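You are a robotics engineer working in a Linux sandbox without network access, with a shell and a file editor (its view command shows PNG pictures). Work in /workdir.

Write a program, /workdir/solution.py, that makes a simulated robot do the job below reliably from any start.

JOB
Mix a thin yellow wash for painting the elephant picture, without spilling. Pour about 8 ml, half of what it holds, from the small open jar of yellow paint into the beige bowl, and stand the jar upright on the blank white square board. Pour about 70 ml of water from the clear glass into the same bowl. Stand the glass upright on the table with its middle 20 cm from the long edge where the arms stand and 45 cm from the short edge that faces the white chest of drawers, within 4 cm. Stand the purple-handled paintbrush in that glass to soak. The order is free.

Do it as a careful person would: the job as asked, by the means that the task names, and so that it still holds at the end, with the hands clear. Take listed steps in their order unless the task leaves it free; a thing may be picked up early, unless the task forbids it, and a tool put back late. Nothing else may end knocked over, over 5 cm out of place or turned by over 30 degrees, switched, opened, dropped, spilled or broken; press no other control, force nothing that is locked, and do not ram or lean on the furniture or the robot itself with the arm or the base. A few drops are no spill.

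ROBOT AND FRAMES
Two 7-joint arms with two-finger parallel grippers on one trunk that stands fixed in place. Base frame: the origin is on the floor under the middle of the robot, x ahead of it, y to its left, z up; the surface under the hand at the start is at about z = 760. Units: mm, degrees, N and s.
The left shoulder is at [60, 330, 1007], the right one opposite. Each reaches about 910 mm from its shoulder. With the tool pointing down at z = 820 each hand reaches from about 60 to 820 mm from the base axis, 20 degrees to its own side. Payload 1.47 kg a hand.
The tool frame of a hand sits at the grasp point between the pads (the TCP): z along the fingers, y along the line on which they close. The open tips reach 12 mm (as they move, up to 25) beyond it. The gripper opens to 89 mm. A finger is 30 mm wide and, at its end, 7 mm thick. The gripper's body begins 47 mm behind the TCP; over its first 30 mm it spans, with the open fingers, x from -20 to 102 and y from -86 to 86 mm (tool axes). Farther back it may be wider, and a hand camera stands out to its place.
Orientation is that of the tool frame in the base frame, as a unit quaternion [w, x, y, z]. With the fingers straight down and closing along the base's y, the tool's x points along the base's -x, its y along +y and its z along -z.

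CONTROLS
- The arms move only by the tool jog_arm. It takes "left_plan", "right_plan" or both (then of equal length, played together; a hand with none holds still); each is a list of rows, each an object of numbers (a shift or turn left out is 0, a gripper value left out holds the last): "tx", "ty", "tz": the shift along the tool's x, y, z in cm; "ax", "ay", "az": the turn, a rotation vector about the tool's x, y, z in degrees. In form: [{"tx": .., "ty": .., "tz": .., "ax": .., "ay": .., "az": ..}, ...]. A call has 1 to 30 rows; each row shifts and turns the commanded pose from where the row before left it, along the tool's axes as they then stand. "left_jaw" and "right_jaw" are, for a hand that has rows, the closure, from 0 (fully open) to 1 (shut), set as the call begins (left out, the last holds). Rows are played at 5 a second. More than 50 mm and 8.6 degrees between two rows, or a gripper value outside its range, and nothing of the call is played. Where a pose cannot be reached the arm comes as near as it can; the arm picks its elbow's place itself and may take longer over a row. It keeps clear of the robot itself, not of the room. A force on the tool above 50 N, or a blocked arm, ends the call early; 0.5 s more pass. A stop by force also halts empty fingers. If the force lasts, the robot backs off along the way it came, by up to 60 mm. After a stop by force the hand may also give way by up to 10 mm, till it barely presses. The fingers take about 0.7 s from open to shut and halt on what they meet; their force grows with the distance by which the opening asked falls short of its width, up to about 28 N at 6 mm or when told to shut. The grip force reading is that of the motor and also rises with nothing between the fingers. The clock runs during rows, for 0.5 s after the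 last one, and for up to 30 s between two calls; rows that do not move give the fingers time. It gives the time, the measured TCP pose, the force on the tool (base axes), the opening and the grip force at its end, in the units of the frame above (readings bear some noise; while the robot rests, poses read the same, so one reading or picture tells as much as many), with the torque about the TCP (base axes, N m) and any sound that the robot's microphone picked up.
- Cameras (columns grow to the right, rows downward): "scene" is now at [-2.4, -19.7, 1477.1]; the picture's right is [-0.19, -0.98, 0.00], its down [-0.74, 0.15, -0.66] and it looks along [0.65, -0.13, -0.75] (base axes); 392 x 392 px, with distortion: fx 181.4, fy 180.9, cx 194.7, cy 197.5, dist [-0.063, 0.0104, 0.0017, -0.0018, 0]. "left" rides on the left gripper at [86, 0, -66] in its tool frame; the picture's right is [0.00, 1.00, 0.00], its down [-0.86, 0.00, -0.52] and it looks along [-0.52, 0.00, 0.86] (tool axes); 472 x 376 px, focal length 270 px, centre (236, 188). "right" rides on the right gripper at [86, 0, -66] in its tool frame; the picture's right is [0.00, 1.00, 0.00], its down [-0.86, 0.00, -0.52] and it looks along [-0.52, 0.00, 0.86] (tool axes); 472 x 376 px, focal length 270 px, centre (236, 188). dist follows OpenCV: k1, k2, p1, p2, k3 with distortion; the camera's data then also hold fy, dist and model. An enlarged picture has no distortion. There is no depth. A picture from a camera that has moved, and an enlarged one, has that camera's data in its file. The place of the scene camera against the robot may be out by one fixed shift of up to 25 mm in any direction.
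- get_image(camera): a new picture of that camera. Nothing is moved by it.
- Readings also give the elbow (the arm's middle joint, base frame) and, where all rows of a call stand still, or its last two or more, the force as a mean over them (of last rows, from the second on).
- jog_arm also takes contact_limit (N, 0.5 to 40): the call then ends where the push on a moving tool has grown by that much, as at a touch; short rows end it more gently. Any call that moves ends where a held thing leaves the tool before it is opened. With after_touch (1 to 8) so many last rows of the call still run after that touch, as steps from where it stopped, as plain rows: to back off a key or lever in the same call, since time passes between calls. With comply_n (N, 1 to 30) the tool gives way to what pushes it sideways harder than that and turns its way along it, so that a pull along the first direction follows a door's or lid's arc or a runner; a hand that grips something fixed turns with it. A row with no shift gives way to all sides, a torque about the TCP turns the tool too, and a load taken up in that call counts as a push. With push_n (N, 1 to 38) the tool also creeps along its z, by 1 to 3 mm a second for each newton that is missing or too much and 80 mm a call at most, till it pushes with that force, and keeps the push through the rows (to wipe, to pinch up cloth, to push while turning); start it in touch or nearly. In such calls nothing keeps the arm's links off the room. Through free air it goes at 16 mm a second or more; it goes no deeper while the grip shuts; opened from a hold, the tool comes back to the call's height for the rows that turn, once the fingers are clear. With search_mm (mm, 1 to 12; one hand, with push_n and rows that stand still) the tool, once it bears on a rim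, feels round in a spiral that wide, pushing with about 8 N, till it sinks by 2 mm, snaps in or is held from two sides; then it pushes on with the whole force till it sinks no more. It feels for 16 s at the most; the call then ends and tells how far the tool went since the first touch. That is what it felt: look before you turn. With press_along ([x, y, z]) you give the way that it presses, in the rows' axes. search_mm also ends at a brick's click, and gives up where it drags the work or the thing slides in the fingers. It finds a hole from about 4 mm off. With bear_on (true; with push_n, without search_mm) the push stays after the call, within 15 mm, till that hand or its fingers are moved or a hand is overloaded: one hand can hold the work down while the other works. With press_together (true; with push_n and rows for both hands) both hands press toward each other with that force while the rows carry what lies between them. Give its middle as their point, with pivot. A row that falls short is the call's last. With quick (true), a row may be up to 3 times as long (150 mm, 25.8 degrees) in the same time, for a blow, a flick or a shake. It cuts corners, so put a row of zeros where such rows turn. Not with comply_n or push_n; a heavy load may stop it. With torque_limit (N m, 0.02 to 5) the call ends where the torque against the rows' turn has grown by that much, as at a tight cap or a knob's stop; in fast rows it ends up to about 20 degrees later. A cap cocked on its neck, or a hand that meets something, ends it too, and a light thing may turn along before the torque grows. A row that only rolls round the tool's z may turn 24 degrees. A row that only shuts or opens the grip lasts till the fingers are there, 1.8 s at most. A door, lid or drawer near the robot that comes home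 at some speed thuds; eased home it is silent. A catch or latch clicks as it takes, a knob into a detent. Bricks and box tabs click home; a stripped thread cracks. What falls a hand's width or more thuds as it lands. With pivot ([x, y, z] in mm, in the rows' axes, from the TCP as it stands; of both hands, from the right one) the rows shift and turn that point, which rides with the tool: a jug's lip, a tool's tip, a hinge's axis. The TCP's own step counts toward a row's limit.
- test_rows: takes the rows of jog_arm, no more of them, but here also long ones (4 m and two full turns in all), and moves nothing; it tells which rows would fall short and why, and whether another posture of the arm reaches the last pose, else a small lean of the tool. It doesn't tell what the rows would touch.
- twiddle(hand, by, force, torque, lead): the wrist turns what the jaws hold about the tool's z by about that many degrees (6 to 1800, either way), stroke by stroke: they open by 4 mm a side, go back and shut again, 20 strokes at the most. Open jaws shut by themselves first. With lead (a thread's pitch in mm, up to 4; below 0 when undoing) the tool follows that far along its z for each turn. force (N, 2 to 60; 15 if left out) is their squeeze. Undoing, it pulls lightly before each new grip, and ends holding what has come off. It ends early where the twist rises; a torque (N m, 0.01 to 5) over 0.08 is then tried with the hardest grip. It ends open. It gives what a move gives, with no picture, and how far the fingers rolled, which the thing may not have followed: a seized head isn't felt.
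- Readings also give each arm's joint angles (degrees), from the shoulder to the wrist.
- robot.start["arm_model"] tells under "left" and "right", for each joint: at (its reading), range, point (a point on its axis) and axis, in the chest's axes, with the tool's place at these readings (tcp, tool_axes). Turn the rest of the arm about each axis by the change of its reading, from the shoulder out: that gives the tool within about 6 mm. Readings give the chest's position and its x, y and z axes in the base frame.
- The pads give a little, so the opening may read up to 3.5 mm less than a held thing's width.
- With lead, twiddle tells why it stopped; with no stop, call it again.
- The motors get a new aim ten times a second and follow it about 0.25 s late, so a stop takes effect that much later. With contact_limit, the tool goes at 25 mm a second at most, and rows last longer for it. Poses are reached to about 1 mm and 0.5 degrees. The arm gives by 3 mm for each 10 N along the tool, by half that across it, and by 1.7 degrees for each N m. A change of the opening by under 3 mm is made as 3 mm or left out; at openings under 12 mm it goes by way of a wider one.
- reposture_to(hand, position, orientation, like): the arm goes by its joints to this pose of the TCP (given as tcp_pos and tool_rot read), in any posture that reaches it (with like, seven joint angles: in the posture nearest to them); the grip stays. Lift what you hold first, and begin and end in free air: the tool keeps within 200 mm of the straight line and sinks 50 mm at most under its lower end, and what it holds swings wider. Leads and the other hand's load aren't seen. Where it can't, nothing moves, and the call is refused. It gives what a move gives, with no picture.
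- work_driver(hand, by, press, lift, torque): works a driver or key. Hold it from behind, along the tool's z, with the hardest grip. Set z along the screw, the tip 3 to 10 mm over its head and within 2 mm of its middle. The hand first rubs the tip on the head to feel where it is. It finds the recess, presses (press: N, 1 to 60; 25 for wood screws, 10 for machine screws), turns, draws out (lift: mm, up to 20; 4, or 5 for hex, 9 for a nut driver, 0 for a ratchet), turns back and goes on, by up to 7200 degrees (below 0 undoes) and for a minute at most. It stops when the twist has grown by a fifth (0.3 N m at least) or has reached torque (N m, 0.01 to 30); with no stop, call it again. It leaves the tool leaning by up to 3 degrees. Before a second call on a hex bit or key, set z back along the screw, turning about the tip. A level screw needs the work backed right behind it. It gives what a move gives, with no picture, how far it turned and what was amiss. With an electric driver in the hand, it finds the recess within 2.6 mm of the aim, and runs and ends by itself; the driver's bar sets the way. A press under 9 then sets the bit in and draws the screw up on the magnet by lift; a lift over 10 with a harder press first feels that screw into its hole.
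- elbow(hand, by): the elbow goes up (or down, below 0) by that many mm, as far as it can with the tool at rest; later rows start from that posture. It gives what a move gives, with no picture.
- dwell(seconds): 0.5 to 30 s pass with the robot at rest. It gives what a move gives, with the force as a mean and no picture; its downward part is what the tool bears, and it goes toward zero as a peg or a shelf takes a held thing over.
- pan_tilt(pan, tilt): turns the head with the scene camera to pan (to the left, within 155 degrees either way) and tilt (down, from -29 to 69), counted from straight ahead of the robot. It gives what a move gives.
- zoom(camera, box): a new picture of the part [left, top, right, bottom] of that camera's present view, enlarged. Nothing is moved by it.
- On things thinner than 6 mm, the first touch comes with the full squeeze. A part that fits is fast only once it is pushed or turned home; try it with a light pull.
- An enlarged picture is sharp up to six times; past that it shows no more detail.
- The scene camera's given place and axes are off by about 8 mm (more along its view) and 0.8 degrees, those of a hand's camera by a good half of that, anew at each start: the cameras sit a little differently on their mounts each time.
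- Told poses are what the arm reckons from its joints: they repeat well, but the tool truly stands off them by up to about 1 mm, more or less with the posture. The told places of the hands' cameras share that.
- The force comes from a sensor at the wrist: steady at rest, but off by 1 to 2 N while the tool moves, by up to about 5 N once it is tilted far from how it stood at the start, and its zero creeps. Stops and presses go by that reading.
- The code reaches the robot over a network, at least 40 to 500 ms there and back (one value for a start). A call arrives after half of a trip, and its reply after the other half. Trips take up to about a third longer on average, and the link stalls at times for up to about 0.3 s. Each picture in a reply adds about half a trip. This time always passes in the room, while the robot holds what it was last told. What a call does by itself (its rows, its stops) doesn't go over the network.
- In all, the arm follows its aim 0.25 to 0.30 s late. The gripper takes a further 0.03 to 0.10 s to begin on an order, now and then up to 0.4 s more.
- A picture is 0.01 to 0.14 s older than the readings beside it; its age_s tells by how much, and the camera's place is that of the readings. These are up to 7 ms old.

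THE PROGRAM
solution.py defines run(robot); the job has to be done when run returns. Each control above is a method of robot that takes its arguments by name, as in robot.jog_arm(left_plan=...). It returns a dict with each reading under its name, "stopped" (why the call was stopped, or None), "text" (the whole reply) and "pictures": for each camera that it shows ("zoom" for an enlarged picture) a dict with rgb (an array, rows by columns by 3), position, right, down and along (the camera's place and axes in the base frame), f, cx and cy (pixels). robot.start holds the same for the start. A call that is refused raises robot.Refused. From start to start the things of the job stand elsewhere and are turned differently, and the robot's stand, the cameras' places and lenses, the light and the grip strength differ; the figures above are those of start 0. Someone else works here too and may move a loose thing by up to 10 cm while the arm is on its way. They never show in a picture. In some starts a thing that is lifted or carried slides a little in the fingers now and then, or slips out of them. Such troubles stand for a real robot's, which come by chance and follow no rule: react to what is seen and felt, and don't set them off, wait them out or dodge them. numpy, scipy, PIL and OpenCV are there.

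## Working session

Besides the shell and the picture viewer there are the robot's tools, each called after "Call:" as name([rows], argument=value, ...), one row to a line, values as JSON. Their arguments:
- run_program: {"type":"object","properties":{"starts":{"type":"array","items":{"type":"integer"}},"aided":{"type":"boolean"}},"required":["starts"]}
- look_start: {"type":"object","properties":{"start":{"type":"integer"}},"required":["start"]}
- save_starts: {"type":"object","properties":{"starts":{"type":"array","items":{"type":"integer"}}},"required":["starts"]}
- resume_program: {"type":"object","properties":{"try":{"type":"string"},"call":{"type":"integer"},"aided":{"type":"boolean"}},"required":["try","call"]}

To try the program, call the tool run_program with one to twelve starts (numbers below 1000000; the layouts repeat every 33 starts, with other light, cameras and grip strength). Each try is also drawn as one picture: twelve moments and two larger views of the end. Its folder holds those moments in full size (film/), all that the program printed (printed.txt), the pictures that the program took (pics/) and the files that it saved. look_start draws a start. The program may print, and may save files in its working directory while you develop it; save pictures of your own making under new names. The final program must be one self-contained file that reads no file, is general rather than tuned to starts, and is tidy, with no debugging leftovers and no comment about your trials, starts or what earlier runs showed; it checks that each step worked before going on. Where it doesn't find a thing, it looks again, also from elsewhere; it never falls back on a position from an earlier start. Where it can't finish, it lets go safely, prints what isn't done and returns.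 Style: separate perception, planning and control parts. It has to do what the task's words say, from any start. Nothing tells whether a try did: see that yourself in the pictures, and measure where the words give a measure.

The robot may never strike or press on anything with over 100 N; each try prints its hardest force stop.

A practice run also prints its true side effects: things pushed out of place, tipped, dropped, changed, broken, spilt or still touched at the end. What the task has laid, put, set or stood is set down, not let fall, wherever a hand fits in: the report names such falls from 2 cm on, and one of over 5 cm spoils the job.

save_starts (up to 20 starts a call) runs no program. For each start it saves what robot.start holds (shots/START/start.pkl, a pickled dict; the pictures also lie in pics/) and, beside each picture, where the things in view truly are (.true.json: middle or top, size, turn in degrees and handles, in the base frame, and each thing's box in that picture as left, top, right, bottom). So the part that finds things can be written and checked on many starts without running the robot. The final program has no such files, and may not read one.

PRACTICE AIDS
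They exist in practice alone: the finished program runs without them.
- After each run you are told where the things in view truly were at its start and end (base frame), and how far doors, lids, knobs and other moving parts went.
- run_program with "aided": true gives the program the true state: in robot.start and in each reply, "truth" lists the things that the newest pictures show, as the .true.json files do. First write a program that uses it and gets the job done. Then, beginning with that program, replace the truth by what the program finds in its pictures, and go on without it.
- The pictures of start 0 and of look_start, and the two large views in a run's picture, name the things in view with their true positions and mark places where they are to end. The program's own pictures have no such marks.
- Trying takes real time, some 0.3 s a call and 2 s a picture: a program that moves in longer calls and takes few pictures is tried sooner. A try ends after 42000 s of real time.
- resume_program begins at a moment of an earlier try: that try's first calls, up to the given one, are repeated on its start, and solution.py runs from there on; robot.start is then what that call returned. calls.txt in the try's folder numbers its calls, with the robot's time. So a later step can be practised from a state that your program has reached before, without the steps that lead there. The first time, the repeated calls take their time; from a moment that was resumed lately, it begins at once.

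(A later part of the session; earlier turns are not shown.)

```bash
cd /workdir; sed -n 880,1345p solution.py
```

```text
# ----------------------------------------------------------------------------------------

TRANSIT, BRUSH_TRANSIT = TABLE + 240.0, TABLE + 330.0
STAND_OFF, SAG = 120.0, 12.0
BRUSH_OPENING, BRUSH_LEAN = 22.0, 32.0
TRUNK = np.linspace((0.0, 0.0, 900.0), (0.0, 0.0, 1500.0), 7)


@dataclass(frozen=True)
class Vessel:
    """A thing to pour from. Its frame sits in the middle of its mouth, with z along it."""

    name: str
    radius: float
    lip: float
    height: float
    opening: float
    widths: tuple
    safe_tilt: float
    last_tilt: float

    def grip(self, pitch):
        """The tool's pose in this frame for the deepest grasp that clears both the table and the palm."""
        sine, cosine = math.sin(math.radians(pitch)), math.cos(math.radians(pitch))
        short = min(11.0, self.radius / 2.0)
        depth = min(self.height - 7.0 - fingertip(2.0 * self.radius) * sine - 15.0 * cosine,
                    (40.0 - (self.radius - short) * cosine) / sine)
        return hand_pose((-short, 0.0, -depth), 0.0, pitch)

    def held_shape(self, hold):
        """The gripper with this vessel in it, in the tool's frame."""
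        rings = [circle((0.0, 0.0, -self.height), UP, share * self.radius, 12) for share in (0.5, 1.0)]
        return np.vstack([gripper_points(2.0 * self.radius), apply(np.linalg.inv(hold), np.vstack(rings))])


JAR = Vessel("jar", JAR_RADIUS, 12.0, JAR_HEIGHT, 50.0, (20.0, 36.0), 45.0, 120.0)
GLASS = Vessel("glass", GLASS_RADIUS + 1.0, GLASS_RADIUS, GLASS_HEIGHT, FULL_OPENING, (60.0, 76.0), 30.0, 75.0)


def water_at_level(level):
    """The water in the upright glass when its surface is this far below the rim."""
    depths = np.linspace(level, GLASS_DEPTH, 50)
    return float(np.mean(math.pi * glass_inner_radius(depths) ** 2) * (GLASS_DEPTH - level) / 1000.0)


def level_of(water):
    levels = np.linspace(GLASS_DEPTH, 0.0, 20)
    return float(np.interp(water, [water_at_level(level) for level in levels], levels))


def water_at_tilt(tilt):
    """The most water that the glass holds at this tilt."""
    depths = (np.arange(100) + 0.5) * GLASS_DEPTH / 100.0
    radii = glass_inner_radius(depths)
    angles = np.arccos(np.clip((GLASS_MOUTH_RADIUS - depths / math.tan(math.radians(tilt))) / radii, -1.0, 1.0))
    return float(np.mean(radii ** 2 * (angles - np.sin(angles) * np.cos(angles))) * GLASS_DEPTH / 1000.0)


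def tilt_that_leaves(water):
    return brentq(lambda tilt: water_at_tilt(tilt) - np.clip(water, 15.0, 200.0), 5.0, 85.0)


def viewpoint(target, yaw, elevation, distance):
    """The tool's pose at which its camera looks along yaw and down by elevation at the target."""
    axes = hand_pose(np.zeros(3), yaw, elevation - 31.1)[:3, :3]
    eye = target - distance * tilted(np.zeros(3), yaw, elevation)[:3, 0]
    return pose(eye - axes @ NOMINAL_MOUNT[:3, 3], axes)


def raised_to(tool, z):
    return moved(tool, max(0.0, z - tool[2, 3]) * UP)


class Pour:
    """The tool's poses while a vessel tips about its lip over the bowl, as low as the room allows."""

    PAST_MIDDLE = 5.0

    def __init__(self, vessel, hold, bowl, yaw, relief):
        self.yaw = yaw
        self.lip = at_height(bowl, TABLE + BOWL_HEIGHT) + self.PAST_MIDDLE * heading(yaw)
        self.lip_to_tool = pose((-vessel.lip, 0.0, 0.0)) @ hold
        self.tilts = np.arange(0.0, vessel.last_tilt + 1.0, 5.0)
        wall = np.radians(np.maximum(85.0 - self.tilts, 0.0))
        overhang = np.minimum(vessel.height * np.cos(wall), BOWL_RADIUS + self.PAST_MIDDLE + 4.0)
        self.heights = np.maximum(overhang * np.tan(wall), 10.0) + np.interp(self.tilts, (0.0, 25.0, 45.0), (30.0, 20.0, 6.0))
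        lift = relief.shortfall(self.poses(self.tilts), gripper_points(2.0 * vessel.radius))
        self.heights += ndimage.uniform_filter1d(ndimage.maximum_filter1d(lift, 3), 3)
        self.approach = moved(self.poses([0.0])[0], -STAND_OFF * heading(yaw))

    def poses(self, tilts):
        return [tilted(self.lip + np.interp(tilt, self.tilts, self.heights) * UP, self.yaw, tilt) @ self.lip_to_tool
                for tilt in tilts]

    def sweep(self, first, last):
        return self.poses(np.linspace(first, last, math.ceil(abs(last - first) / 5.0) + 1))


@dataclass
class Leg:
    """One stage of a plan: the carry that leads to it and the tool's poses in it."""

    carry: list
    poses: list
    yaw: float
    cost: float


@dataclass
class Plan:
    """The stages chosen so far; hold is the tool's pose in the frame of the thing that it holds."""

    tool: np.ndarray
    hold: np.ndarray
    track: np.ndarray
    cost: float = 0.0
    legs: tuple = ()

    def route(self):
        return [tool for leg in self.legs for tool in leg.carry + leg.poses]


class Planner:
    """Chooses one arm's grasps and routes, stage by stage, so that the later stages stay within reach."""

    def __init__(self, kinematics, room, other_bones, without=()):
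        self.kinematics = kinematics
        self.others = cKDTree(np.vstack([np.reshape(other_bones, (-1, 3)), TRUNK]))
        self.tight, self.near, self.wide = (Relief(room.points(without), margin) for margin in (4.0, 12.0, 24.0))

    def crowding(self, tracks):
        """A cost for postures near the other arm or the trunk, or with the wrist low over things or the elbow far back."""
        bones = self.kinematics.bones(tracks)[..., 2:, :]
        distance = self.others.query(bones, distance_upper_bound=280.0)[0].min(axis=(1, 2))
        low = (self.wide.heights[self.wide.cells(bones[..., :-2, :])] - bones[..., :-2, 2]).max(axis=(1, 2))
        behind = np.maximum(0.0, -bones[..., 0].min(axis=(1, 2))) / 100.0
        return np.where((distance < 170.0) | (low > -35.0), np.inf, np.maximum(0.0, 7.0 - distance / 40.0) + behind)

    def nearness(self, tools, shape):
        """A cost for poses at which the shape comes near other things; infinite where it would touch."""
        tight, near, wide = (relief.shortfall(tools, shape).max() for relief in (self.tight, self.near, self.wide))
        return math.inf if tight > 8.0 else tight + min(1.5, near / 10.0) + min(0.5, wide / 40.0)

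    def carry(self, start, end, shape):
        """Up, across and down from one pose to another, no higher than what lies between requires."""
        length, angle = gap(start, end)
        path = between(moved(start, -SAG * UP), moved(end, -SAG * UP), np.linspace(0, 1, int(length / 15 + angle / 6) + 2))
        rise = self.wide.shortfall(path, shape).max() * UP
        return [moved(start, rise), moved(end, rise), end]

    def starts(self, tools, holds, costs):
        """Plans that begin at these poses, in each posture that reaches them."""
        if not len(tools):
            return []
        joints, index = self.kinematics.postures(np.array(tools), (-35.0, 0.0, 35.0))
        return [Plan(tools[i], holds[i], posture[None], costs[i]) for posture, i in zip(joints, index)]

    def search(self, plans, *stages):
        """The best plans that lead through all the stages, best first; stage(planner, plan) gives the legs to try."""
        for stage, width in zip(stages, (80, 16, 10)):
            options = [(plan, leg) for plan in plans for leg in stage(self, plan) if leg.cost < math.inf]
            if not options:
                return []
            tracks, costs = self.kinematics.follow(np.array([plan.track[-1] for plan, _ in options]),
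                                                   np.array([leg.carry + leg.poses for _, leg in options]))
            costs += self.crowding(tracks[:, ::2]) + [plan.cost + leg.cost for plan, leg in options]
            plans = [Plan(leg.poses[-1], plan.hold, np.vstack([plan.track, track]), cost, plan.legs + (leg,))
                     for (plan, leg), track, cost in zip(options, tracks, costs) if cost < math.inf]
            plans = sorted(plans, key=lambda plan: plan.cost)[:width]
        return plans

    def posture_for(self, tools):
        """The first of these poses that is easily reached, with a posture for it; None if there is none."""
        plans = self.starts(tools, tools, 0.15 * np.arange(len(tools)))
        plans = self.search(plans, lambda _, plan: [Leg([], [plan.tool], 0.0, abs(plan.track[0, 4]) / 300.0)])
        return (plans[0].tool, plans[0].track[0]) if plans else None

    def yaws(self, place, spread, step):
        return bearing(place - self.kinematics.shoulder) + np.arange(-spread, spread + 1.0, step)

    def grasp_vessel(self, vessel, frame, *later):
        """Plans whose first leg goes from above down to a grasp of the vessel at this frame."""
        def grasp(_, plan):
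            yaw = bearing(plan.tool[:3, 2])
            upright = tilted(frame[:3, 3], yaw)
            tool = frame_along(frame[:3, 3], frame[:3, 2], upright[:3, 1]) @ plan.hold
            hover = moved(tool, (42.0 - plan.hold[2, 3]) * frame[:3, 2])
            lifted = moved(upright @ plan.hold, 35.0 * UP)
            cost = self.nearness([hover, tool, lifted], gripper_points(vessel.opening))
            yield Leg([hover], [tool, lifted], yaw, cost)

        options = [(yaw, pitch) for yaw in self.yaws(frame[:3, 3], 60.0, 10.0) for pitch in range(30, 56, 5)]
        tools = [hand_pose(at_height(frame[:3, 3], TRANSIT), yaw, pitch) for yaw, pitch in options]
        return self.search(self.starts(tools, [vessel.grip(pitch) for _, pitch in options],
                                       [(pitch - 30.0) / 25.0 for _, pitch in options]), grasp, *later)

    def pours(self, plan, vessel, bowl):
        shape = vessel.held_shape(plan.hold)
        for yaw in self.yaws(bowl, 120.0, 20.0):
            if abs(wrap(yaw - bearing(plan.tool[:3, 2]))) < 165.0:
                pour = Pour(vessel, plan.hold, bowl, yaw, self.near)
                carry = self.carry(plan.tool, pour.approach, shape)
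                poses = pour.poses(vessel.last_tilt * np.array([0.0, 0.5, 1.0, 0.5, 0.0])) + [pour.approach]
                blocked = self.near.shortfall([pour.approach], shape)[0] > 0.0
                yield Leg(carry, poses, yaw, math.inf if blocked else pour.heights[-4] / 60.0 + carry[0][2, 3] / 150.0 - 5.5)

    def set_downs(self, plan, vessel, places):
        """Ways to stand the vessel on one of these places; the first place is the best."""
        shape = vessel.held_shape(plan.hold)
        for yaw in bearing(plan.tool[:3, 2]) + np.arange(-160.0, 161.0, 20.0):
            for place in places:
                tool = tilted(place + vessel.height * UP, yaw) @ plan.hold
                above = moved(tool, 60.0 * UP)
                cost = self.nearness([tool, above], gripper_points(vessel.opening)) + self.nearness([moved(tool, 4.0 * UP)], shape)
                if cost < math.inf:
                    approach = moved(above, -STAND_OFF * heading(yaw))
                    approach = moved(approach, self.wide.shortfall([approach], shape)[0] * UP)
                    yield Leg(self.carry(plan.tool, approach, shape), [above, tool, raised_to(tool, TRANSIT - 40.0), above],
                              yaw, cost + apart(place, places[0]) / 10.0)
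                    break

    def grasp_brush(self, brush, distances, glass):
        """Plans that go down over the brush's handle, at one of these distances from its tip, if the arm also reaches the glass."""
        def grasp(_, plan):
            tool = brush @ plan.hold
            hover = moved(tool, 45.0 * UP)
            yield Leg([hover], [tool, hover], 0.0, self.nearness([moved(tool, 12.0 * UP), hover], gripper_points(BRUSH_OPENING)))

        tools = [hand_pose(at_height(apply(brush, (0.0, 0.0, distance)), TABLE + fingertip(BRUSH_OPENING)),
                           bearing(brush[:3, 2]), 90.0) for distance in distances]
        plans = self.search(self.starts([raised_to(tool, TRANSIT) for tool in tools],
                                        [np.linalg.inv(brush) @ tool for tool in tools], 0.5 * np.arange(len(tools))), grasp)
        return [replace(plan, cost=plan.cost + later.cost) for plan in plans[:1] for later in self.insertions(glass, plan.hold)[:1]]

    def insertions(self, glass, hold):
        """Plans that begin high over the glass and lower the brush into it."""
        def lower(_, plan):
            yaw = bearing(plan.tool[:3, 2])
            poses = insertion_poses(glass, yaw, hold)
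            yield Leg([plan.tool, poses[0]], poses[1:], yaw, self.nearness(poses, gripper_points(BRUSH_OPENING)))

        tools = [raised_to(insertion_poses(glass, yaw, hold)[0], BRUSH_TRANSIT) for yaw in np.arange(-180.0, 180.0, 20.0)]
        return self.search(self.starts(tools, [hold] * len(tools), np.zeros(len(tools))), lower)

    def watch(self, target, yaw):
        """A pose and a posture from which to see the upright plane along yaw through the target, or None."""
        views = [(abs(turn) / 40.0 + abs(elevation - 35.0) / 25.0, viewpoint(target, yaw + side + turn, elevation, distance))
                 for side in (-90.0, 90.0) for turn in (-40.0, -20.0, 0.0, 20.0, 40.0)
                 for elevation in (35.0, 48.0) for distance in (330.0, 400.0)]
        views = [(cost, tool) for cost, tool in views if tool[2, 3] >= TRANSIT - 20.0]
        plans = self.search(self.starts([tool for _, tool in views], [None] * len(views), [cost for cost, _ in views]),
                            lambda _, plan: [Leg([], [plan.tool], 0.0, 0.0)])
        return (plans[0].tool, plans[0].track[0]) if plans else None


def insertion_poses(glass, yaw, hold):
    """Tool poses with the brush's tip over the glass, in its mouth and at its floor, and for backing away."""
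    tips = (glass + 45.0 * UP, glass + 8.0 * UP, glass - (GLASS_DEPTH - 3.0) * UP - 18.0 * heading(yaw))
    poses = [tilted(tip, yaw, BRUSH_LEAN) @ hold for tip in tips]
    return poses + [poses[-1] @ pose((0.0, 0.0, -70.0))]

# ----------------------------------------------------------------------------------------
# Control: the arms
# ----------------------------------------------------------------------------------------

class Trouble(Exception):
    """A step did not go as planned."""


class Refusal(Trouble):
    """The robot would not begin a move."""


class Slipped(Trouble):
    """The held thing has left the fingers."""


@dataclass
class Load:
    """What a hand holds: the tool's pose in the thing's frame and at the grasp, and the opening that frees it."""

    name: str
    hold: np.ndarray
    origin: np.ndarray
    opening: float


class Hand:
    """One arm with its gripper and camera."""

    ROWS_PER_SECOND, ROWS_PER_CALL = 5.0, 28
    REST_JOINTS = np.array([-60.0, -10.0, 0.0, 100.0, 0.0, 80.0, 0.0])

    def __init__(self, robot, side):
        start = robot.start
        self.robot, self.side = robot, side
        self.kinematics = Kinematics(start["arm_model"][side],
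                                     pose(start["chest position"], np.array(start["chest axes"]).T))
        self.read(start)
        self.lens = Lens(start["pictures"][side], self.tool)
        self.load = None
        self.rest = self.kinematics.forward(self.REST_JOINTS[None])[0][0]

    def read(self, reply):
        w, x, y, z = reply[f"{self.side}_tool_rot"]
        self.tool = pose(reply[f"{self.side}_tcp_pos"], Rotation.from_quat([x, y, z, w]).as_matrix())
        self.joints = np.array(reply[f"{self.side}_joint angles"], float)
        self.opening = reply[f"{self.side}_gripper_width"]

    def call(self, control, **arguments):
        """Runs a control; tells whether it ended at an expected touch."""
        try:
            reply = getattr(self.robot, control)(**arguments)
        except self.robot.Refused as refusal:
            raise Refusal(f"the {self.side} arm refused a move: {refusal}") from refusal
        self.read(reply)
        stop = reply["stopped"] or ""
        if self.load and ("left the tool" in stop or self.opening < 2.0):
            raise Slipped(f"the {self.load.name} slipped out of the fingers")
        if stop and "contact_limit" not in arguments:
            raise Trouble(f"the {self.side} arm stopped: {stop}")
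        return bool(stop)

    def rows(self, poses):
        """The argument that takes this hand through these poses, one to a row."""
        steps = np.linalg.inv([self.tool, *poses[:-1]]) @ poses
        values = np.hstack([steps[:, :3, 3] / 10.0, rotation_vector(steps[:, :3, :3])]).tolist()
        return {f"{self.side}_plan": [dict(zip(("tx", "ty", "tz", "ax", "ay", "az"), row)) for row in values]}

    def reaches(self, poses):
        """Asks the robot whether the arm gets through these poses; of a very long way, the first part counts."""
        path = np.array([self.tool, *poses])
        lengths, angles = map(np.cumsum, gap(path[:-1], path[1:]))
        try:
            reply = self.robot.test_rows(**self.rows(path[1:][(lengths < 3900.0) & (angles < 700.0)]))
        except self.robot.Refused:
            return False
        return "every row is in reach" in reply["text"]

    def play(self, poses, **options):
        """Goes through these poses, one to a row, and rests on the last."""
        if self.call("jog_arm", **self.rows([*poses, poses[-1], poses[-1]]), **options):
            return True
        length, angle = gap(self.tool, poses[-1])
        if length > 10.0 or angle > 5.0:
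            raise Trouble(f"the {self.side} arm fell short of a pose")
        return False

    def glide(self, *goals, speed=110.0, turn_rate=28.0, **options):
        """Goes smoothly through these poses; tells whether a touch ended the way early."""
        path = np.array([self.tool, *goals])
        lengths, angles = gap(path[:-1], path[1:])
        if lengths.sum() < 0.7 and angles.sum() < 0.5:
            return False
        times = np.r_[0.0, np.cumsum(np.maximum(lengths / speed, angles / turn_rate) + 1e-6)]
        rows = max(2, math.ceil(times[-1] * self.ROWS_PER_SECOND * math.pi / 2.0))
        calls = math.ceil(rows / self.ROWS_PER_CALL)
        eased = (1.0 - np.cos(np.linspace(0.0, math.pi, math.ceil(rows / calls) + 1)[1:])) / 2.0
        for call in range(calls):
            marks = np.interp((call + eased) / calls * times[-1], times, np.arange(len(path)))
            legs = np.minimum(marks.astype(int), len(path) - 2)
            if self.play([between(path[leg], path[leg + 1], [mark - leg])[0] for leg, mark in zip(legs, marks)], **options):
                return True
        return False

    def follow(self, goals, **options):
        """Goes to each of these poses in turn, coming to rest at each."""
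        for goal in goals:
            self.glide(goal, **options)

    def feel(self, goal, speed, slack):
        """Goes gently to a pose, unless something holds it up; a touch sooner than slack is tried twice."""
        for _ in range(4):
            before = self.tool
            if not self.glide(goal, speed=speed, contact_limit=3.5):
                return False
            if gap(self.tool, goal)[0] < slack or gap(self.tool, before)[0] < 2.0:
                break
        return True

    def lower_onto(self, tool):
        """Feels its way down to where the tool is expected to bear on something; tells whether it does."""
        self.glide(moved(tool, 28.0 * UP), speed=45.0)
        return self.feel(moved(tool, -14.0 * UP), 12.0, 18.0)

    def held(self):
        """The frame at which the load is expected."""
        return self.tool @ np.linalg.inv(self.load.hold)

    def note_slide(self, found, least):
        """Takes note that the load is seen at this frame; tells whether it has stayed near enough for the grasp to be good."""
        change = np.linalg.inv(self.held()) @ found
        slide, turn = math.hypot(change[0, 3], change[2, 3]), math.degrees(math.atan2(change[0, 2], change[2, 2]))
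        if slide > least or abs(turn) > 1.8:
            self.load.hold = np.linalg.inv(tilted(change[:3, 3] * (1.0, 0.0, 1.0), 0.0, turn)) @ self.load.hold
        return slide < 10.0 and abs(turn) < 7.0

    def release(self):
        load, self.load = self.load, None
        self.jaws(load.opening)

    def let_go(self):
        """Lowers whatever is still in the fingers until it bears on something, and opens them."""
        load, self.load = self.load, None
        try:
            if self.opening > 2.0:
                self.feel(pose(at_height(self.tool[:3, 3], TABLE), self.tool[:3, :3]), 15.0, 0.0)
        finally:
            self.jaws(load.opening)

    def take_back(self):
        """Levels the load and carries it back to where it was picked up."""
        origin, above = self.load.origin, raised_to(self.tool, TRANSIT)
        turn = rotation((bearing(self.tool[:3, 1]) - bearing(origin[:3, 1])) * UP)
        self.follow([above, pose(above[:3, 3], turn @ origin[:3, :3]), raised_to(origin, TRANSIT), moved(origin, 35.0 * UP)])

    def jaws(self, opening):
        if abs(opening - self.opening) > 2.0:
            self.call("jog_arm", **{f"{self.side}_plan": [{"tx": 0.0}] * 7,
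                                    f"{self.side}_jaw": 1.0 - opening / FULL_OPENING})

    def wait(self, seconds):
        self.call("dwell", seconds=seconds)

    def swing(self, tool, joints):
        """Goes to a pose and a posture by the joints or, where the robot refuses that, straight to the pose."""
        if np.abs(self.joints - joints).max() > 3.0:
            x, y, z, w = Rotation.from_matrix(tool[:3, :3]).as_quat().tolist()
            try:
                self.call("reposture_to", hand=self.side, position=tool[:3, 3].tolist(), orientation=[w, x, y, z],
                          like=joints.tolist())
            except Refusal:
                if not self.reaches([tool]):
                    raise
        self.glide(tool)

    def travel(self, tool, joints):
        """Takes the empty hand to a pose and a posture, well above the things on the table."""
        self.glide(raised_to(self.tool, TRANSIT), speed=150.0)
        self.jaws(FULL_OPENING)
        try:
            self.swing(tool, joints)
        except Refusal:
            self.swing(self.rest, self.REST_JOINTS)
            self.swing(tool, joints)

    def park(self):
        if gap(self.tool, self.rest)[0] > 20.0:
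            self.travel(self.rest, self.REST_JOINTS)

    def snapshot(self):
        return self.robot.get_image(camera=self.side)["pictures"][self.side]

    def picture(self):
        return Picture(self.snapshot(), self.lens, self.opening)

    def close_up(self, point, radius):
        """An enlarged picture of what lies within this radius of a point."""
        lens, local = self.lens, apply(np.linalg.inv(self.tool), point)
        half = lens.size * np.clip(radius * lens.focal / apply(np.linalg.inv(lens.mount), local)[2] / lens.size[1], 0.09, 0.5)
        middle = np.clip(lens.pixels(lens.mount, local), half, lens.size - half)
        reply = self.robot.zoom(camera=self.side, box=[*(middle - half).tolist(), *(middle + half).tolist()])
        return Picture(reply["pictures"]["zoom"], lens, self.opening)

# ----------------------------------------------------------------------------------------
# Control: looking for things
```

```bash
cd /workdir; sed -n 1345,1860p solution.py
```

```text
# Control: looking for things
# ----------------------------------------------------------------------------------------

class Scout:
    """Moves the hand cameras about and keeps the room's record up to date."""

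    THINGS = ("bowl", "board", "jar", "glass", "brush")
    MIDDLE, REACH = np.array([620.0, 0.0]), 600.0
    ROWS = ((290.0, 90.0), (530.0, 90.0), (830.0, 74.0))
    COLUMNS = {"left": (330.0,), "right": (0.0, -330.0)}

    def __init__(self, hands, room):
        self.hands, self.room = hands, room

    def other(self, hand):
        return next(other for other in self.hands if other is not hand)

    def planner(self, hand, without=(), other_joints=None):
        other = self.other(hand)
        bones = other.kinematics.bones(other.REST_JOINTS if other_joints is None else other_joints)
        return Planner(hand.kinematics, self.room, bones, without)

    def visit(self, hand, target, elevations, distance):
        """Points this hand's camera at the target, as steeply as the arm reaches; tells whether it could."""
        yaw = bearing(target - hand.kinematics.shoulder)
        view = self.planner(hand).posture_for([viewpoint(target, yaw + turn, elevation, distance)
                                               for elevation in elevations for turn in (0.0, 90.0, -90.0, 180.0)])
        if view:
            self.other(hand).park()
            hand.travel(*view)
        return bool(view)

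    def hover(self, target, distance):
        """Puts the nearer hand's camera over the target and gives that hand."""
        for hand in sorted(self.hands, key=lambda hand: apart(target, hand.kinematics.shoulder)):
            if self.visit(hand, target, (86.0, 76.0, 66.0, 56.0), distance):
                return hand
        raise Trouble("no camera reaches over a place")

    @staticmethod
    def triplet(hand):
        """Three snapshots a short way apart, for depth."""
        start, snapshots = hand.tool, []
        for shift in ((0.0, 0.0, 0.0), (0.0, math.copysign(60.0, hand.rest[1, 3] - start[1, 3]), 0.0), (-60.0, 0.0, 0.0)):
            hand.glide(moved(start, shift), speed=200.0)
            snapshots.append(hand.snapshot())
        return snapshots

    def survey(self, shift=0.0):
        """Looks over the whole table, and notes its corner, the job's things and all else that stands up."""
        pictures, clouds = [], []
        for hand in self.hands:
            triplets = [self.triplet(hand) for y in self.COLUMNS[hand.side] for x, elevation in self.ROWS
                        if self.visit(hand, np.array([x + shift, y + shift, TABLE]), (elevation, elevation - 9.0), 450.0)]
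            if hand.lens.mount is NOMINAL_MOUNT:
                hand.lens.calibrate(sum(triplets, []))
            for snapshots in triplets:
                triplet = [Picture(raw, hand.lens, hand.opening) for raw in snapshots]
                clouds.append(raised_points(triplet))
                pictures.append(triplet[0])
        points, colours = map(np.vstack, zip(*clouds))
        if self.room.glass_goal is None:
            self.find_glass_goal(pictures)
        for name in self.THINGS:
            found = self.candidates(name, pictures, points, colours, self.MIDDLE, self.REACH)
            if name == "glass":
                frames = (self.inspect(name, place) for place in found)
                found = (frame[:3, 3] for frame in frames if frame is not None)
            place = next(iter(found), None)
            if place is not None:
                self.room.places[name] = place
        self.room.set_clutter(without_slivers(points))

    def find_glass_goal(self, pictures):
        hand = self.hands[SIDES.index("right")]
        for x, y in ((330.0, -620.0), (360.0, -740.0), (260.0, -500.0)):
            if self.visit(hand, np.array([x, y, TABLE]), (90.0,), 460.0):
                pictures = pictures + [hand.picture()]
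                corner = find_table_corner(pictures, (450.0, -450.0))
                if corner is not None:
                    self.room.glass_goal = apply(corner, GLASS_FROM_CORNER)
                    return

    @staticmethod
    def candidates(name, pictures, points, colours, centre, reach):
        """Places where a thing seems to be, best first."""
        if name == "glass":
            return find_glasses(pictures, centre, reach)
        if name == "jar":
            place = find_jar(points, colours)
        elif name == "brush":
            ends = find_handle(pictures, pose(at_height(centre, TABLE + 4.0)), reach)
            place = None if ends is None else ends.mean(axis=0)
        else:
            place = (find_bowl if name == "bowl" else find_board)(pictures, centre, reach)
        return [] if place is None else [place]

    def measure(self, hand, name, place, reach):
        """The frame of a thing that lies under this hand's camera, within reach of a place; None if it isn't there."""
        if name == "jar":
            picture = hand.close_up(place, reach + JAR_RADIUS)
            mouth = measure_jar(picture, place, reach)
            return None if mouth is None else pose(picture.on_plane(picture.project(mouth), place))
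        if name == "glass":
            picture = hand.close_up(place, reach + GLASS_RADIUS)
            for guess in find_glasses([picture], place, reach)[:2]:
                found = measure_glass(picture, pose(guess), (6.0, 6.0, 3.0))
                if found:
                    glass, self.room.water = found[0], water_at_level(found[1])
                    return pose(glass[:3, 3]) if lean(glass[:3, 2]) < 3.5 else glass
            return None
        if name == "brush":
            picture = hand.close_up(place, reach + BRUSH_LENGTH / 2.0)
            ends = find_handle([picture], pose(at_height(place, TABLE + 3.0)), reach)
            if ends is None:
                return None
            along = unit(ends[0] - ends[1])
            brush = frame_along(ends[0] - BRUSH_LENGTH * along, along, np.cross(UP, along))
            self.room.brush_grips = free_grips(picture, brush)
            return brush
        found = (find_bowl if name == "bowl" else find_board)([hand.picture()], place, reach)
        return None if found is None else pose(found)

    def inspect(self, name, place):
        return self.measure(self.hover(place, 360.0), name, place, 45.0 if name in ("jar", "glass", "brush") else 120.0)

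    def guesses(self, name):
        """Places at which to look for a thing: where it was, then ever wider searches."""
        if name in self.room.places:
            last = self.room.places[name]
            yield last
            hand = self.hover(at_height(last, TABLE), 450.0)
            pictures = [Picture(raw, hand.lens, hand.opening) for raw in self.triplet(hand)]
            yield from self.candidates(name, pictures[:1], *raised_points(pictures), last, 220.0)
        for shift in (40.0, -40.0):
            self.room.places.pop(name, None)
            self.survey(shift)
            if name in self.room.places:
                yield self.room.places[name]

    def place(self, name):
        """Where a thing was last seen; it is looked for if it hasn't been seen."""
        if name not in self.room.places:
            self.locate(name)
        return self.room.places[name]

    def glass_goal(self):
        if self.room.glass_goal is None:
            raise Trouble("the table's corner was not found")
        return self.room.glass_goal

    def locate(self, name):
        """The frame of a thing as it stands now."""
        for place in self.guesses(name):
            frame = self.inspect(name, place)
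            if frame is not None:
                self.room.places[name] = apply(frame, (0.0, 0.0, 114.0 if name == "brush" else 0.0))
                return frame
        raise Trouble(f"the {name} was not found")

# ----------------------------------------------------------------------------------------
# Control: the job
# ----------------------------------------------------------------------------------------

PAINT_SLACK, WATER_SLACK, GLASS_SLACK, JAR_SLACK = 1.0, 10.0, 33.0, 55.0
PAINT_PER_DEGREE, PAINT_STEPS = 0.19, (6.0, 25.0)
FLOW_LAG = 3.5
AWKWARD = 8.5
TRIES, STEP_TRIES = 4, 6


class Job:
    """The job's steps, each checked before the next."""

    def __init__(self, robot):
        self.hands = [Hand(robot, side) for side in SIDES]
        self.room = Room()
        self.scout = Scout(self.hands, self.room)
        self.paint, self.paint_tilt = 0.0, 57.0
        self.water, self.first_water = 0.0, None
        self.brush_was_moved = False
        self.dead_ends = []

    # Picking up, carrying and setting down

    def way_on(self, hand, *stages):
        """The best plan from here on with what the hand holds, or None."""
        start = Plan(hand.tool, hand.load.hold, hand.joints[None])
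        for plan in self.scout.planner(hand, (hand.load.name,)).search([start], *stages)[:8]:
            if hand.reaches(plan.route()):
                return plan
        self.dead_ends.append(hand.load.origin)
        return None

    def stands(self, vessel):
        """Places for the vessel's foot at the end, the best first."""
        middle = self.scout.place("board") if vessel is JAR else self.scout.glass_goal()
        return [middle, *circle(middle, UP, 35.0 if vessel is JAR else 22.0, 6)]

    def choose(self, name, make_plans, limit=math.inf):
        """The hand with the best plan for picking up a thing, brought to where that plan begins; or None."""
        def cost(option):
            grasp = option[1].legs[0].poses[0]
            return option[1].cost + 3.0 * sum(np.less(gap(grasp, tool), (30.0, 15.0)).all() for tool in self.dead_ends)

        options = [(hand, plan) for hand in self.hands for plan in make_plans(self.scout.planner(hand, (name,)))]
        for hand, plan in sorted((option for option in options if cost(option) < limit), key=cost)[:8]:
            self.scout.other(hand).park()
            hand.travel(raised_to(plan.legs[0].carry[0], TRANSIT), plan.track[0])
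            if hand.reaches(plan.route()):
                return hand, plan
        return None

    def choose_grasp(self, vessel, frame, to_pour):
        """A grasp to pour with or, where that is awkward, one that only brings the vessel to its place for a new grasp."""
        stands = self.stands(vessel)
        pours = partial(Planner.pours, vessel=vessel, bowl=self.scout.place("bowl"))
        set_downs = partial(Planner.set_downs, vessel=vessel, places=stands)
        at_place = apart(frame[:3, 3], stands[0]) < 40.0
        choice = None
        if to_pour:
            choice = self.choose(vessel.name, lambda planner: planner.grasp_vessel(vessel, frame, pours, set_downs),
                                 math.inf if at_place else AWKWARD)
        if choice is None and not (to_pour and at_place):
            choice = self.choose(vessel.name, lambda planner: planner.grasp_vessel(vessel, frame, set_downs))
        if choice is None:
            raise Trouble(f"no arm has a way to handle the {vessel.name}")
        return choice

    def pick_up(self, vessel, to_pour):
        """Gives the hand that holds the vessel, and whether it can pour with that grasp."""
        for _ in range(TRIES):
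            frame = self.scout.locate(vessel.name)
            hand, plan = self.choose_grasp(vessel, frame, to_pour)
            hand.jaws(vessel.opening)
            hand.glide(*plan.legs[0].carry)
            seen = self.scout.measure(hand, vessel.name, frame[:3, 3], 20.0)
            if seen is None or apart(seen[:3, 3], frame[:3, 3]) > 10.0:
                continue
            hover, grasp, lifted = (moved(tool, seen[:3, 3] - frame[:3, 3])
                                    for tool in plan.legs[0].carry + plan.legs[0].poses)
            hand.glide(hover)
            if not hand.feel(grasp, 25.0, 0.0):
                hand.jaws(0.0)
                if vessel.widths[0] < hand.opening < vessel.widths[1]:
                    hand.load = Load(vessel.name, plan.hold, hand.tool, vessel.opening)
                    hand.glide(lifted, speed=35.0, turn_rate=12.0)
                    return hand, len(plan.legs) == 3
                hand.jaws(vessel.opening)
            hand.glide(hover, speed=40.0)
        raise Trouble(f"the {vessel.name} could not be grasped")

    def check_hold(self, hand, vessel):
        """Measures how the upright vessel sits in the fingers, and the glass's water; tells whether the grasp is still good."""
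        expected = hand.held()
        if vessel is JAR:
            mouth = measure_jar(hand.close_up(expected[:3, 3], 35.0), expected[:3, 3], 20.0)
            return mouth is not None and hand.note_slide(pose(mouth, expected[:3, :3]), 8.0)
        picture = hand.picture()
        rim = find_held_rim(picture, expected)
        found = measure_glass(picture, rim, HELD_LEEWAY)
        if found:
            self.room.water = water_at_level(found[1])
        return self.check_turn(hand, picture, rim)

    def check_turn(self, hand, picture, rim):
        return hand.note_slide(fit_turn(picture, rim, level_of(self.room.water)), 4.0)

    def look_ahead(self, hand, name):
        """Finds the bowl or the board from a loaded hand; tells whether it has stayed where it was."""
        last, start = self.room.places[name], hand.tool
        for rise in (0.0, 90.0):
            hand.glide(moved(start, rise * UP))
            seen = self.scout.measure(hand, name, last, 125.0)
            if seen is not None:
                hand.glide(start)
                self.room.places[name] = seen[:3, 3]
                return apart(seen[:3, 3], last) < 20.0
        raise Trouble(f"the {name} is no longer where it was")

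    def set_down(self, hand, vessel):
        for _ in range(TRIES):
            plan = self.way_on(hand, partial(Planner.set_downs, vessel=vessel, places=self.stands(vessel)))
            if plan is None:
                raise Trouble(f"there is no way to the place for the {vessel.name}")
            hand.follow(plan.legs[0].carry)
            if vessel is GLASS:
                self.check_hold(hand, vessel)
            if vessel is GLASS or self.look_ahead(hand, "board"):
                frame = plan.legs[0].poses[1] @ np.linalg.inv(plan.hold)
                tool = frame @ hand.load.hold
                hand.glide(moved(tool, 60.0 * UP), speed=80.0)
                if not hand.lower_onto(tool):
                    raise Trouble(f"the {vessel.name} met no support")
                self.room.places[vessel.name] = frame[:3, 3]
                hand.release()
                hand.glide(moved(hand.tool, 80.0 * UP), speed=50.0)
                return
        raise Trouble(f"the place for the {vessel.name} did not stay put")

    # Pouring

    def bring_to_bowl(self, hand, vessel):
        """Leaves the vessel over the bowl, tipped short of pouring, and gives the way to tip it on; None if it needs a new grasp."""
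        for _ in range(TRIES):
            plan = self.way_on(hand, partial(Planner.pours, vessel=vessel, bowl=self.room.places["bowl"]),
                               partial(Planner.set_downs, vessel=vessel, places=self.stands(vessel)))
            if plan is None:
                return None
            leg = plan.legs[0]
            hand.follow(leg.carry)
            if not self.check_hold(hand, vessel):
                return None
            if self.look_ahead(hand, "bowl"):
                bowl, relief = self.room.places["bowl"], self.scout.planner(hand, (vessel.name,)).near
                pour = Pour(vessel, hand.load.hold, bowl, leg.yaw, relief)
                hand.glide(pour.approach, *pour.sweep(0.0, vessel.safe_tilt), speed=80.0, turn_rate=20.0)
                picture = hand.picture()
                holds = vessel is JAR or self.check_turn(hand, picture, find_held_rim(picture, hand.held()))
                if holds and find_bowl([picture], bowl, 8.0) is not None:
                    return Pour(vessel, hand.load.hold, bowl, leg.yaw, relief)
                hand.glide(*pour.sweep(vessel.safe_tilt, 0.0), pour.approach, speed=80.0, turn_rate=20.0)
                if not holds:
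                    return None
        raise Trouble("the lip did not stay over the bowl")

    def needs_paint(self):
        return self.paint < PAINT_WANTED - PAINT_SLACK and self.paint_tilt < JAR.last_tilt

    def pour_paint(self, hand):
        """Tips the jar further step by step, since thick paint flows by the tilt, and measures the pool after each."""
        pour, bowl = self.bring_to_bowl(hand, JAR), self.room.places["bowl"]
        if pour is None:
            return
        while self.needs_paint():
            step = np.clip((PAINT_WANTED - self.paint) / PAINT_PER_DEGREE, *PAINT_STEPS)
            self.paint_tilt = min(JAR.last_tilt, self.paint_tilt + step)
            hand.glide(*pour.sweep(JAR.safe_tilt, self.paint_tilt), turn_rate=25.0)
            hand.wait(3.5)
            back = pour.sweep(self.paint_tilt, JAR.safe_tilt)
            hand.glide(*back, moved(back[-1], -25.0 * heading(pour.yaw)), turn_rate=35.0)
            picture = hand.picture()
            if find_bowl([picture], bowl, 8.0) is None:
                raise Trouble("the bowl is no longer under the lip")
            self.paint = measure_paint(picture, bowl)
        hand.glide(*pour.sweep(JAR.safe_tilt, 0.0), pour.approach)

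    def needs_water(self):
        return self.water < WATER_WANTED - WATER_SLACK

    def pour_water(self, hand):
        """Pours in one flowing move, since a trickle would run down the glass, and measures what has gone."""
        lag = FLOW_LAG
        for _ in range(TRIES):
            pour = self.bring_to_bowl(hand, GLASS)
            if pour is None:
                return
            self.first_water = self.first_water or self.room.water
            tilt = min(GLASS.last_tilt, tilt_that_leaves(self.first_water - WATER_WANTED) + lag)
            start = max(GLASS.safe_tilt, min(tilt, tilt_that_leaves(self.room.water)) - 8.0)
            hand.glide(*pour.sweep(GLASS.safe_tilt, start), turn_rate=15.0)
            rising = np.linspace(start, tilt, math.ceil((tilt - start) / 3.0) + 1)[1:]
            hand.play(pour.poses([*rising, *[tilt] * 5, *np.linspace(tilt, GLASS.safe_tilt, 8)[1:]]))
            self.room.water = min(self.room.water, water_at_tilt(tilt - lag))
            self.water = self.first_water - self.room.water
            hand.glide(*pour.sweep(GLASS.safe_tilt, 0.0), pour.approach, speed=80.0, turn_rate=20.0)
            hand.wait(1.0)
            holds = self.check_hold(hand, GLASS)
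            self.water = self.first_water - self.room.water
            if not (holds and self.needs_water()) or tilt == GLASS.last_tilt:
                return
            lag = tilt - tilt_that_leaves(self.room.water)

    # The brush

    def pick_up_brush(self):
        glass, misses = self.scout.place("glass"), 0
        for _ in range(TRIES):
            brush = self.scout.locate("brush")
            self.room.forget(apply(brush, np.outer(np.arange(0.0, BRUSH_LENGTH, 5.0), UP)), 12.0, TABLE + 30.0)
            grips = self.room.brush_grips[misses:]
            choice = self.choose("brush", lambda planner: planner.grasp_brush(brush, grips, glass))
            if choice is None:
                raise Trouble("no arm has a way to handle the brush")
            hand, plan = choice
            hand.jaws(BRUSH_OPENING)
            hand.glide(*plan.legs[0].carry)
            seen = self.scout.measure(hand, "brush", self.room.places["brush"], 30.0)
            if seen is None or np.any(np.greater(gap(seen @ plan.hold, plan.legs[0].poses[0]), (12.0, 8.0))):
                continue
            grasp = seen @ plan.hold
            hand.glide(moved(grasp, 45.0 * UP))
            hand.lower_onto(grasp)
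            hand.glide(moved(hand.tool, 1.2 * UP))
            hand.jaws(0.0)
            if 2.5 < hand.opening < 9.5:
                hand.load = Load("brush", plan.hold, hand.tool, 30.0)
                self.brush_was_moved = True
                hand.glide(moved(grasp, 45.0 * UP), speed=40.0)
                return hand
            hand.jaws(BRUSH_OPENING)
            misses += 1
        raise Trouble("the brush could not be grasped")

    def stand_brush(self, hand):
        """Lowers the brush into the glass, while the other hand's camera watches from the side."""
        watcher, glass = self.scout.other(hand), self.room.places["glass"]
        for plan in self.scout.planner(hand).insertions(glass, hand.load.hold):
            view = self.scout.planner(watcher, (), plan.track).watch(glass + 60.0 * UP, plan.legs[0].yaw)
            if view:
                break
        else:
            raise Trouble("there is no place from which to watch the brush")
        hand.glide(raised_to(hand.tool, TRANSIT))
        hand.swing(plan.legs[0].carry[0], plan.track[0])
        hand.follow(plan.legs[0].carry)
        watcher.travel(*view)
        picture = watcher.close_up(glass + 85.0 * UP, 135.0)
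        brush = measure_held_brush(picture, hand.held())
        if brush is None:
            raise Trouble("the brush is not to be seen in the fingers")
        if not any(apart(place, glass) < 12.0 for place in find_glasses([picture], glass, 30.0)):
            raise Trouble("the glass is no longer where it was")
        hand.load.hold = np.linalg.inv(brush) @ hand.tool
        over, mouth, floor, away = insertion_poses(glass, plan.legs[0].yaw, hand.load.hold)
        hand.glide(over)
        hand.glide(mouth, speed=40.0)
        if hand.feel(floor, 25.0, 15.0) and gap(hand.tool, floor)[0] > 25.0:
            raise Trouble("the brush did not go down into the glass")
        hand.release()
        hand.glide(away, speed=50.0)
        watcher.park()

    # The three steps, and how each is seen to be done

    def do_paint(self):
        hand, pours = self.pick_up(JAR, self.needs_paint())
        if pours:
            self.pour_paint(hand)
        self.set_down(hand, JAR)

    def paint_is_done(self):
        if self.needs_paint():
            return False
        jar = self.scout.locate("jar")[:3, 3]
        return apart(jar, self.scout.locate("board")[:3, 3]) < JAR_SLACK

    def do_water(self):
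        hand, pours = self.pick_up(GLASS, self.needs_water())
        if pours:
            self.pour_water(hand)
        self.set_down(hand, GLASS)

    def water_is_done(self):
        if self.needs_water():
            return False
        glass = self.scout.locate("glass")
        return apart(glass[:3, 3], self.scout.glass_goal()) < GLASS_SLACK and lean(glass[:3, 2]) < 8.0

    def do_brush(self):
        self.stand_brush(self.pick_up_brush())

    def brush_is_done(self):
        if not self.brush_was_moved:
            return False
        glass = self.scout.locate("glass")[:3, 3]
        self.room.brush_yaw = measure_standing_brush(self.scout.hover(glass, 360.0).close_up(glass, 130.0), glass)
        return self.room.brush_yaw is not None

    def make_safe(self, trouble):
        """After a mishap: puts down what is held, opens the fingers and takes the hands away."""
        print(f"Mishap: {trouble}.")
        for hand in sorted(self.hands, key=lambda hand: hand.load is not None):
            if hand.load:
                with suppress(Trouble):
                    if not isinstance(trouble, Slipped):
                        hand.take_back()
                with suppress(Trouble):
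                    hand.let_go()
            with suppress(Trouble):
                hand.park()

    def run(self):
        """Works until every step is seen to be done or has had its tries; gives what is left undone."""
        steps = {"paint in the bowl, jar on the board": (self.paint_is_done, self.do_paint),
                 "water in the bowl, glass at its place": (self.water_is_done, self.do_water),
                 "brush in the glass": (self.brush_is_done, self.do_brush)}
        tries, done, stale = dict.fromkeys(steps, 0), set(), True
        while pending := [name for name in steps if name not in done and tries[name] <= STEP_TRIES]:
            name = pending[0]
            is_done, do = steps[name]
            try:
                if stale:
                    self.scout.survey()
                    stale = False
                if is_done():
                    done.add(name)
                    continue
                if tries[name] < STEP_TRIES:
                    do()
            except (Trouble, ArithmeticError, LookupError, ValueError) as trouble:
                self.make_safe(trouble)
                stale = not isinstance(trouble, Slipped)
            tries[name] += 1
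            done.clear()
        for hand in self.hands:
            with suppress(Trouble):
                hand.park()
        return [name for name in steps if name not in done]


def run(robot):
    job = Job(robot)
    undone = job.run()
    print(f"Poured about {job.paint:.1f} ml of paint and {job.water:.0f} ml of water.")
    print("Not done: " + "; ".join(undone) + "." if undone else "All steps are seen to be done.")
```

```bash
cd /workdir; cat dev/ed.py
```

```text
def sub(f,a,b):
    s=open('/workdir/dev/src/'+f).read();assert s.count(a)==1,(f,a,s.count(a));open('/workdir/dev/src/'+f,'w').write(s.replace(a,b))
def span(f,a,b,new):
    s=open('/workdir/dev/src/'+f).read();i=s.index(a);j=s.index(b,i) if b else len(s);open('/workdir/dev/src/'+f,'w').write(s[:i]+new+s[j:])
```

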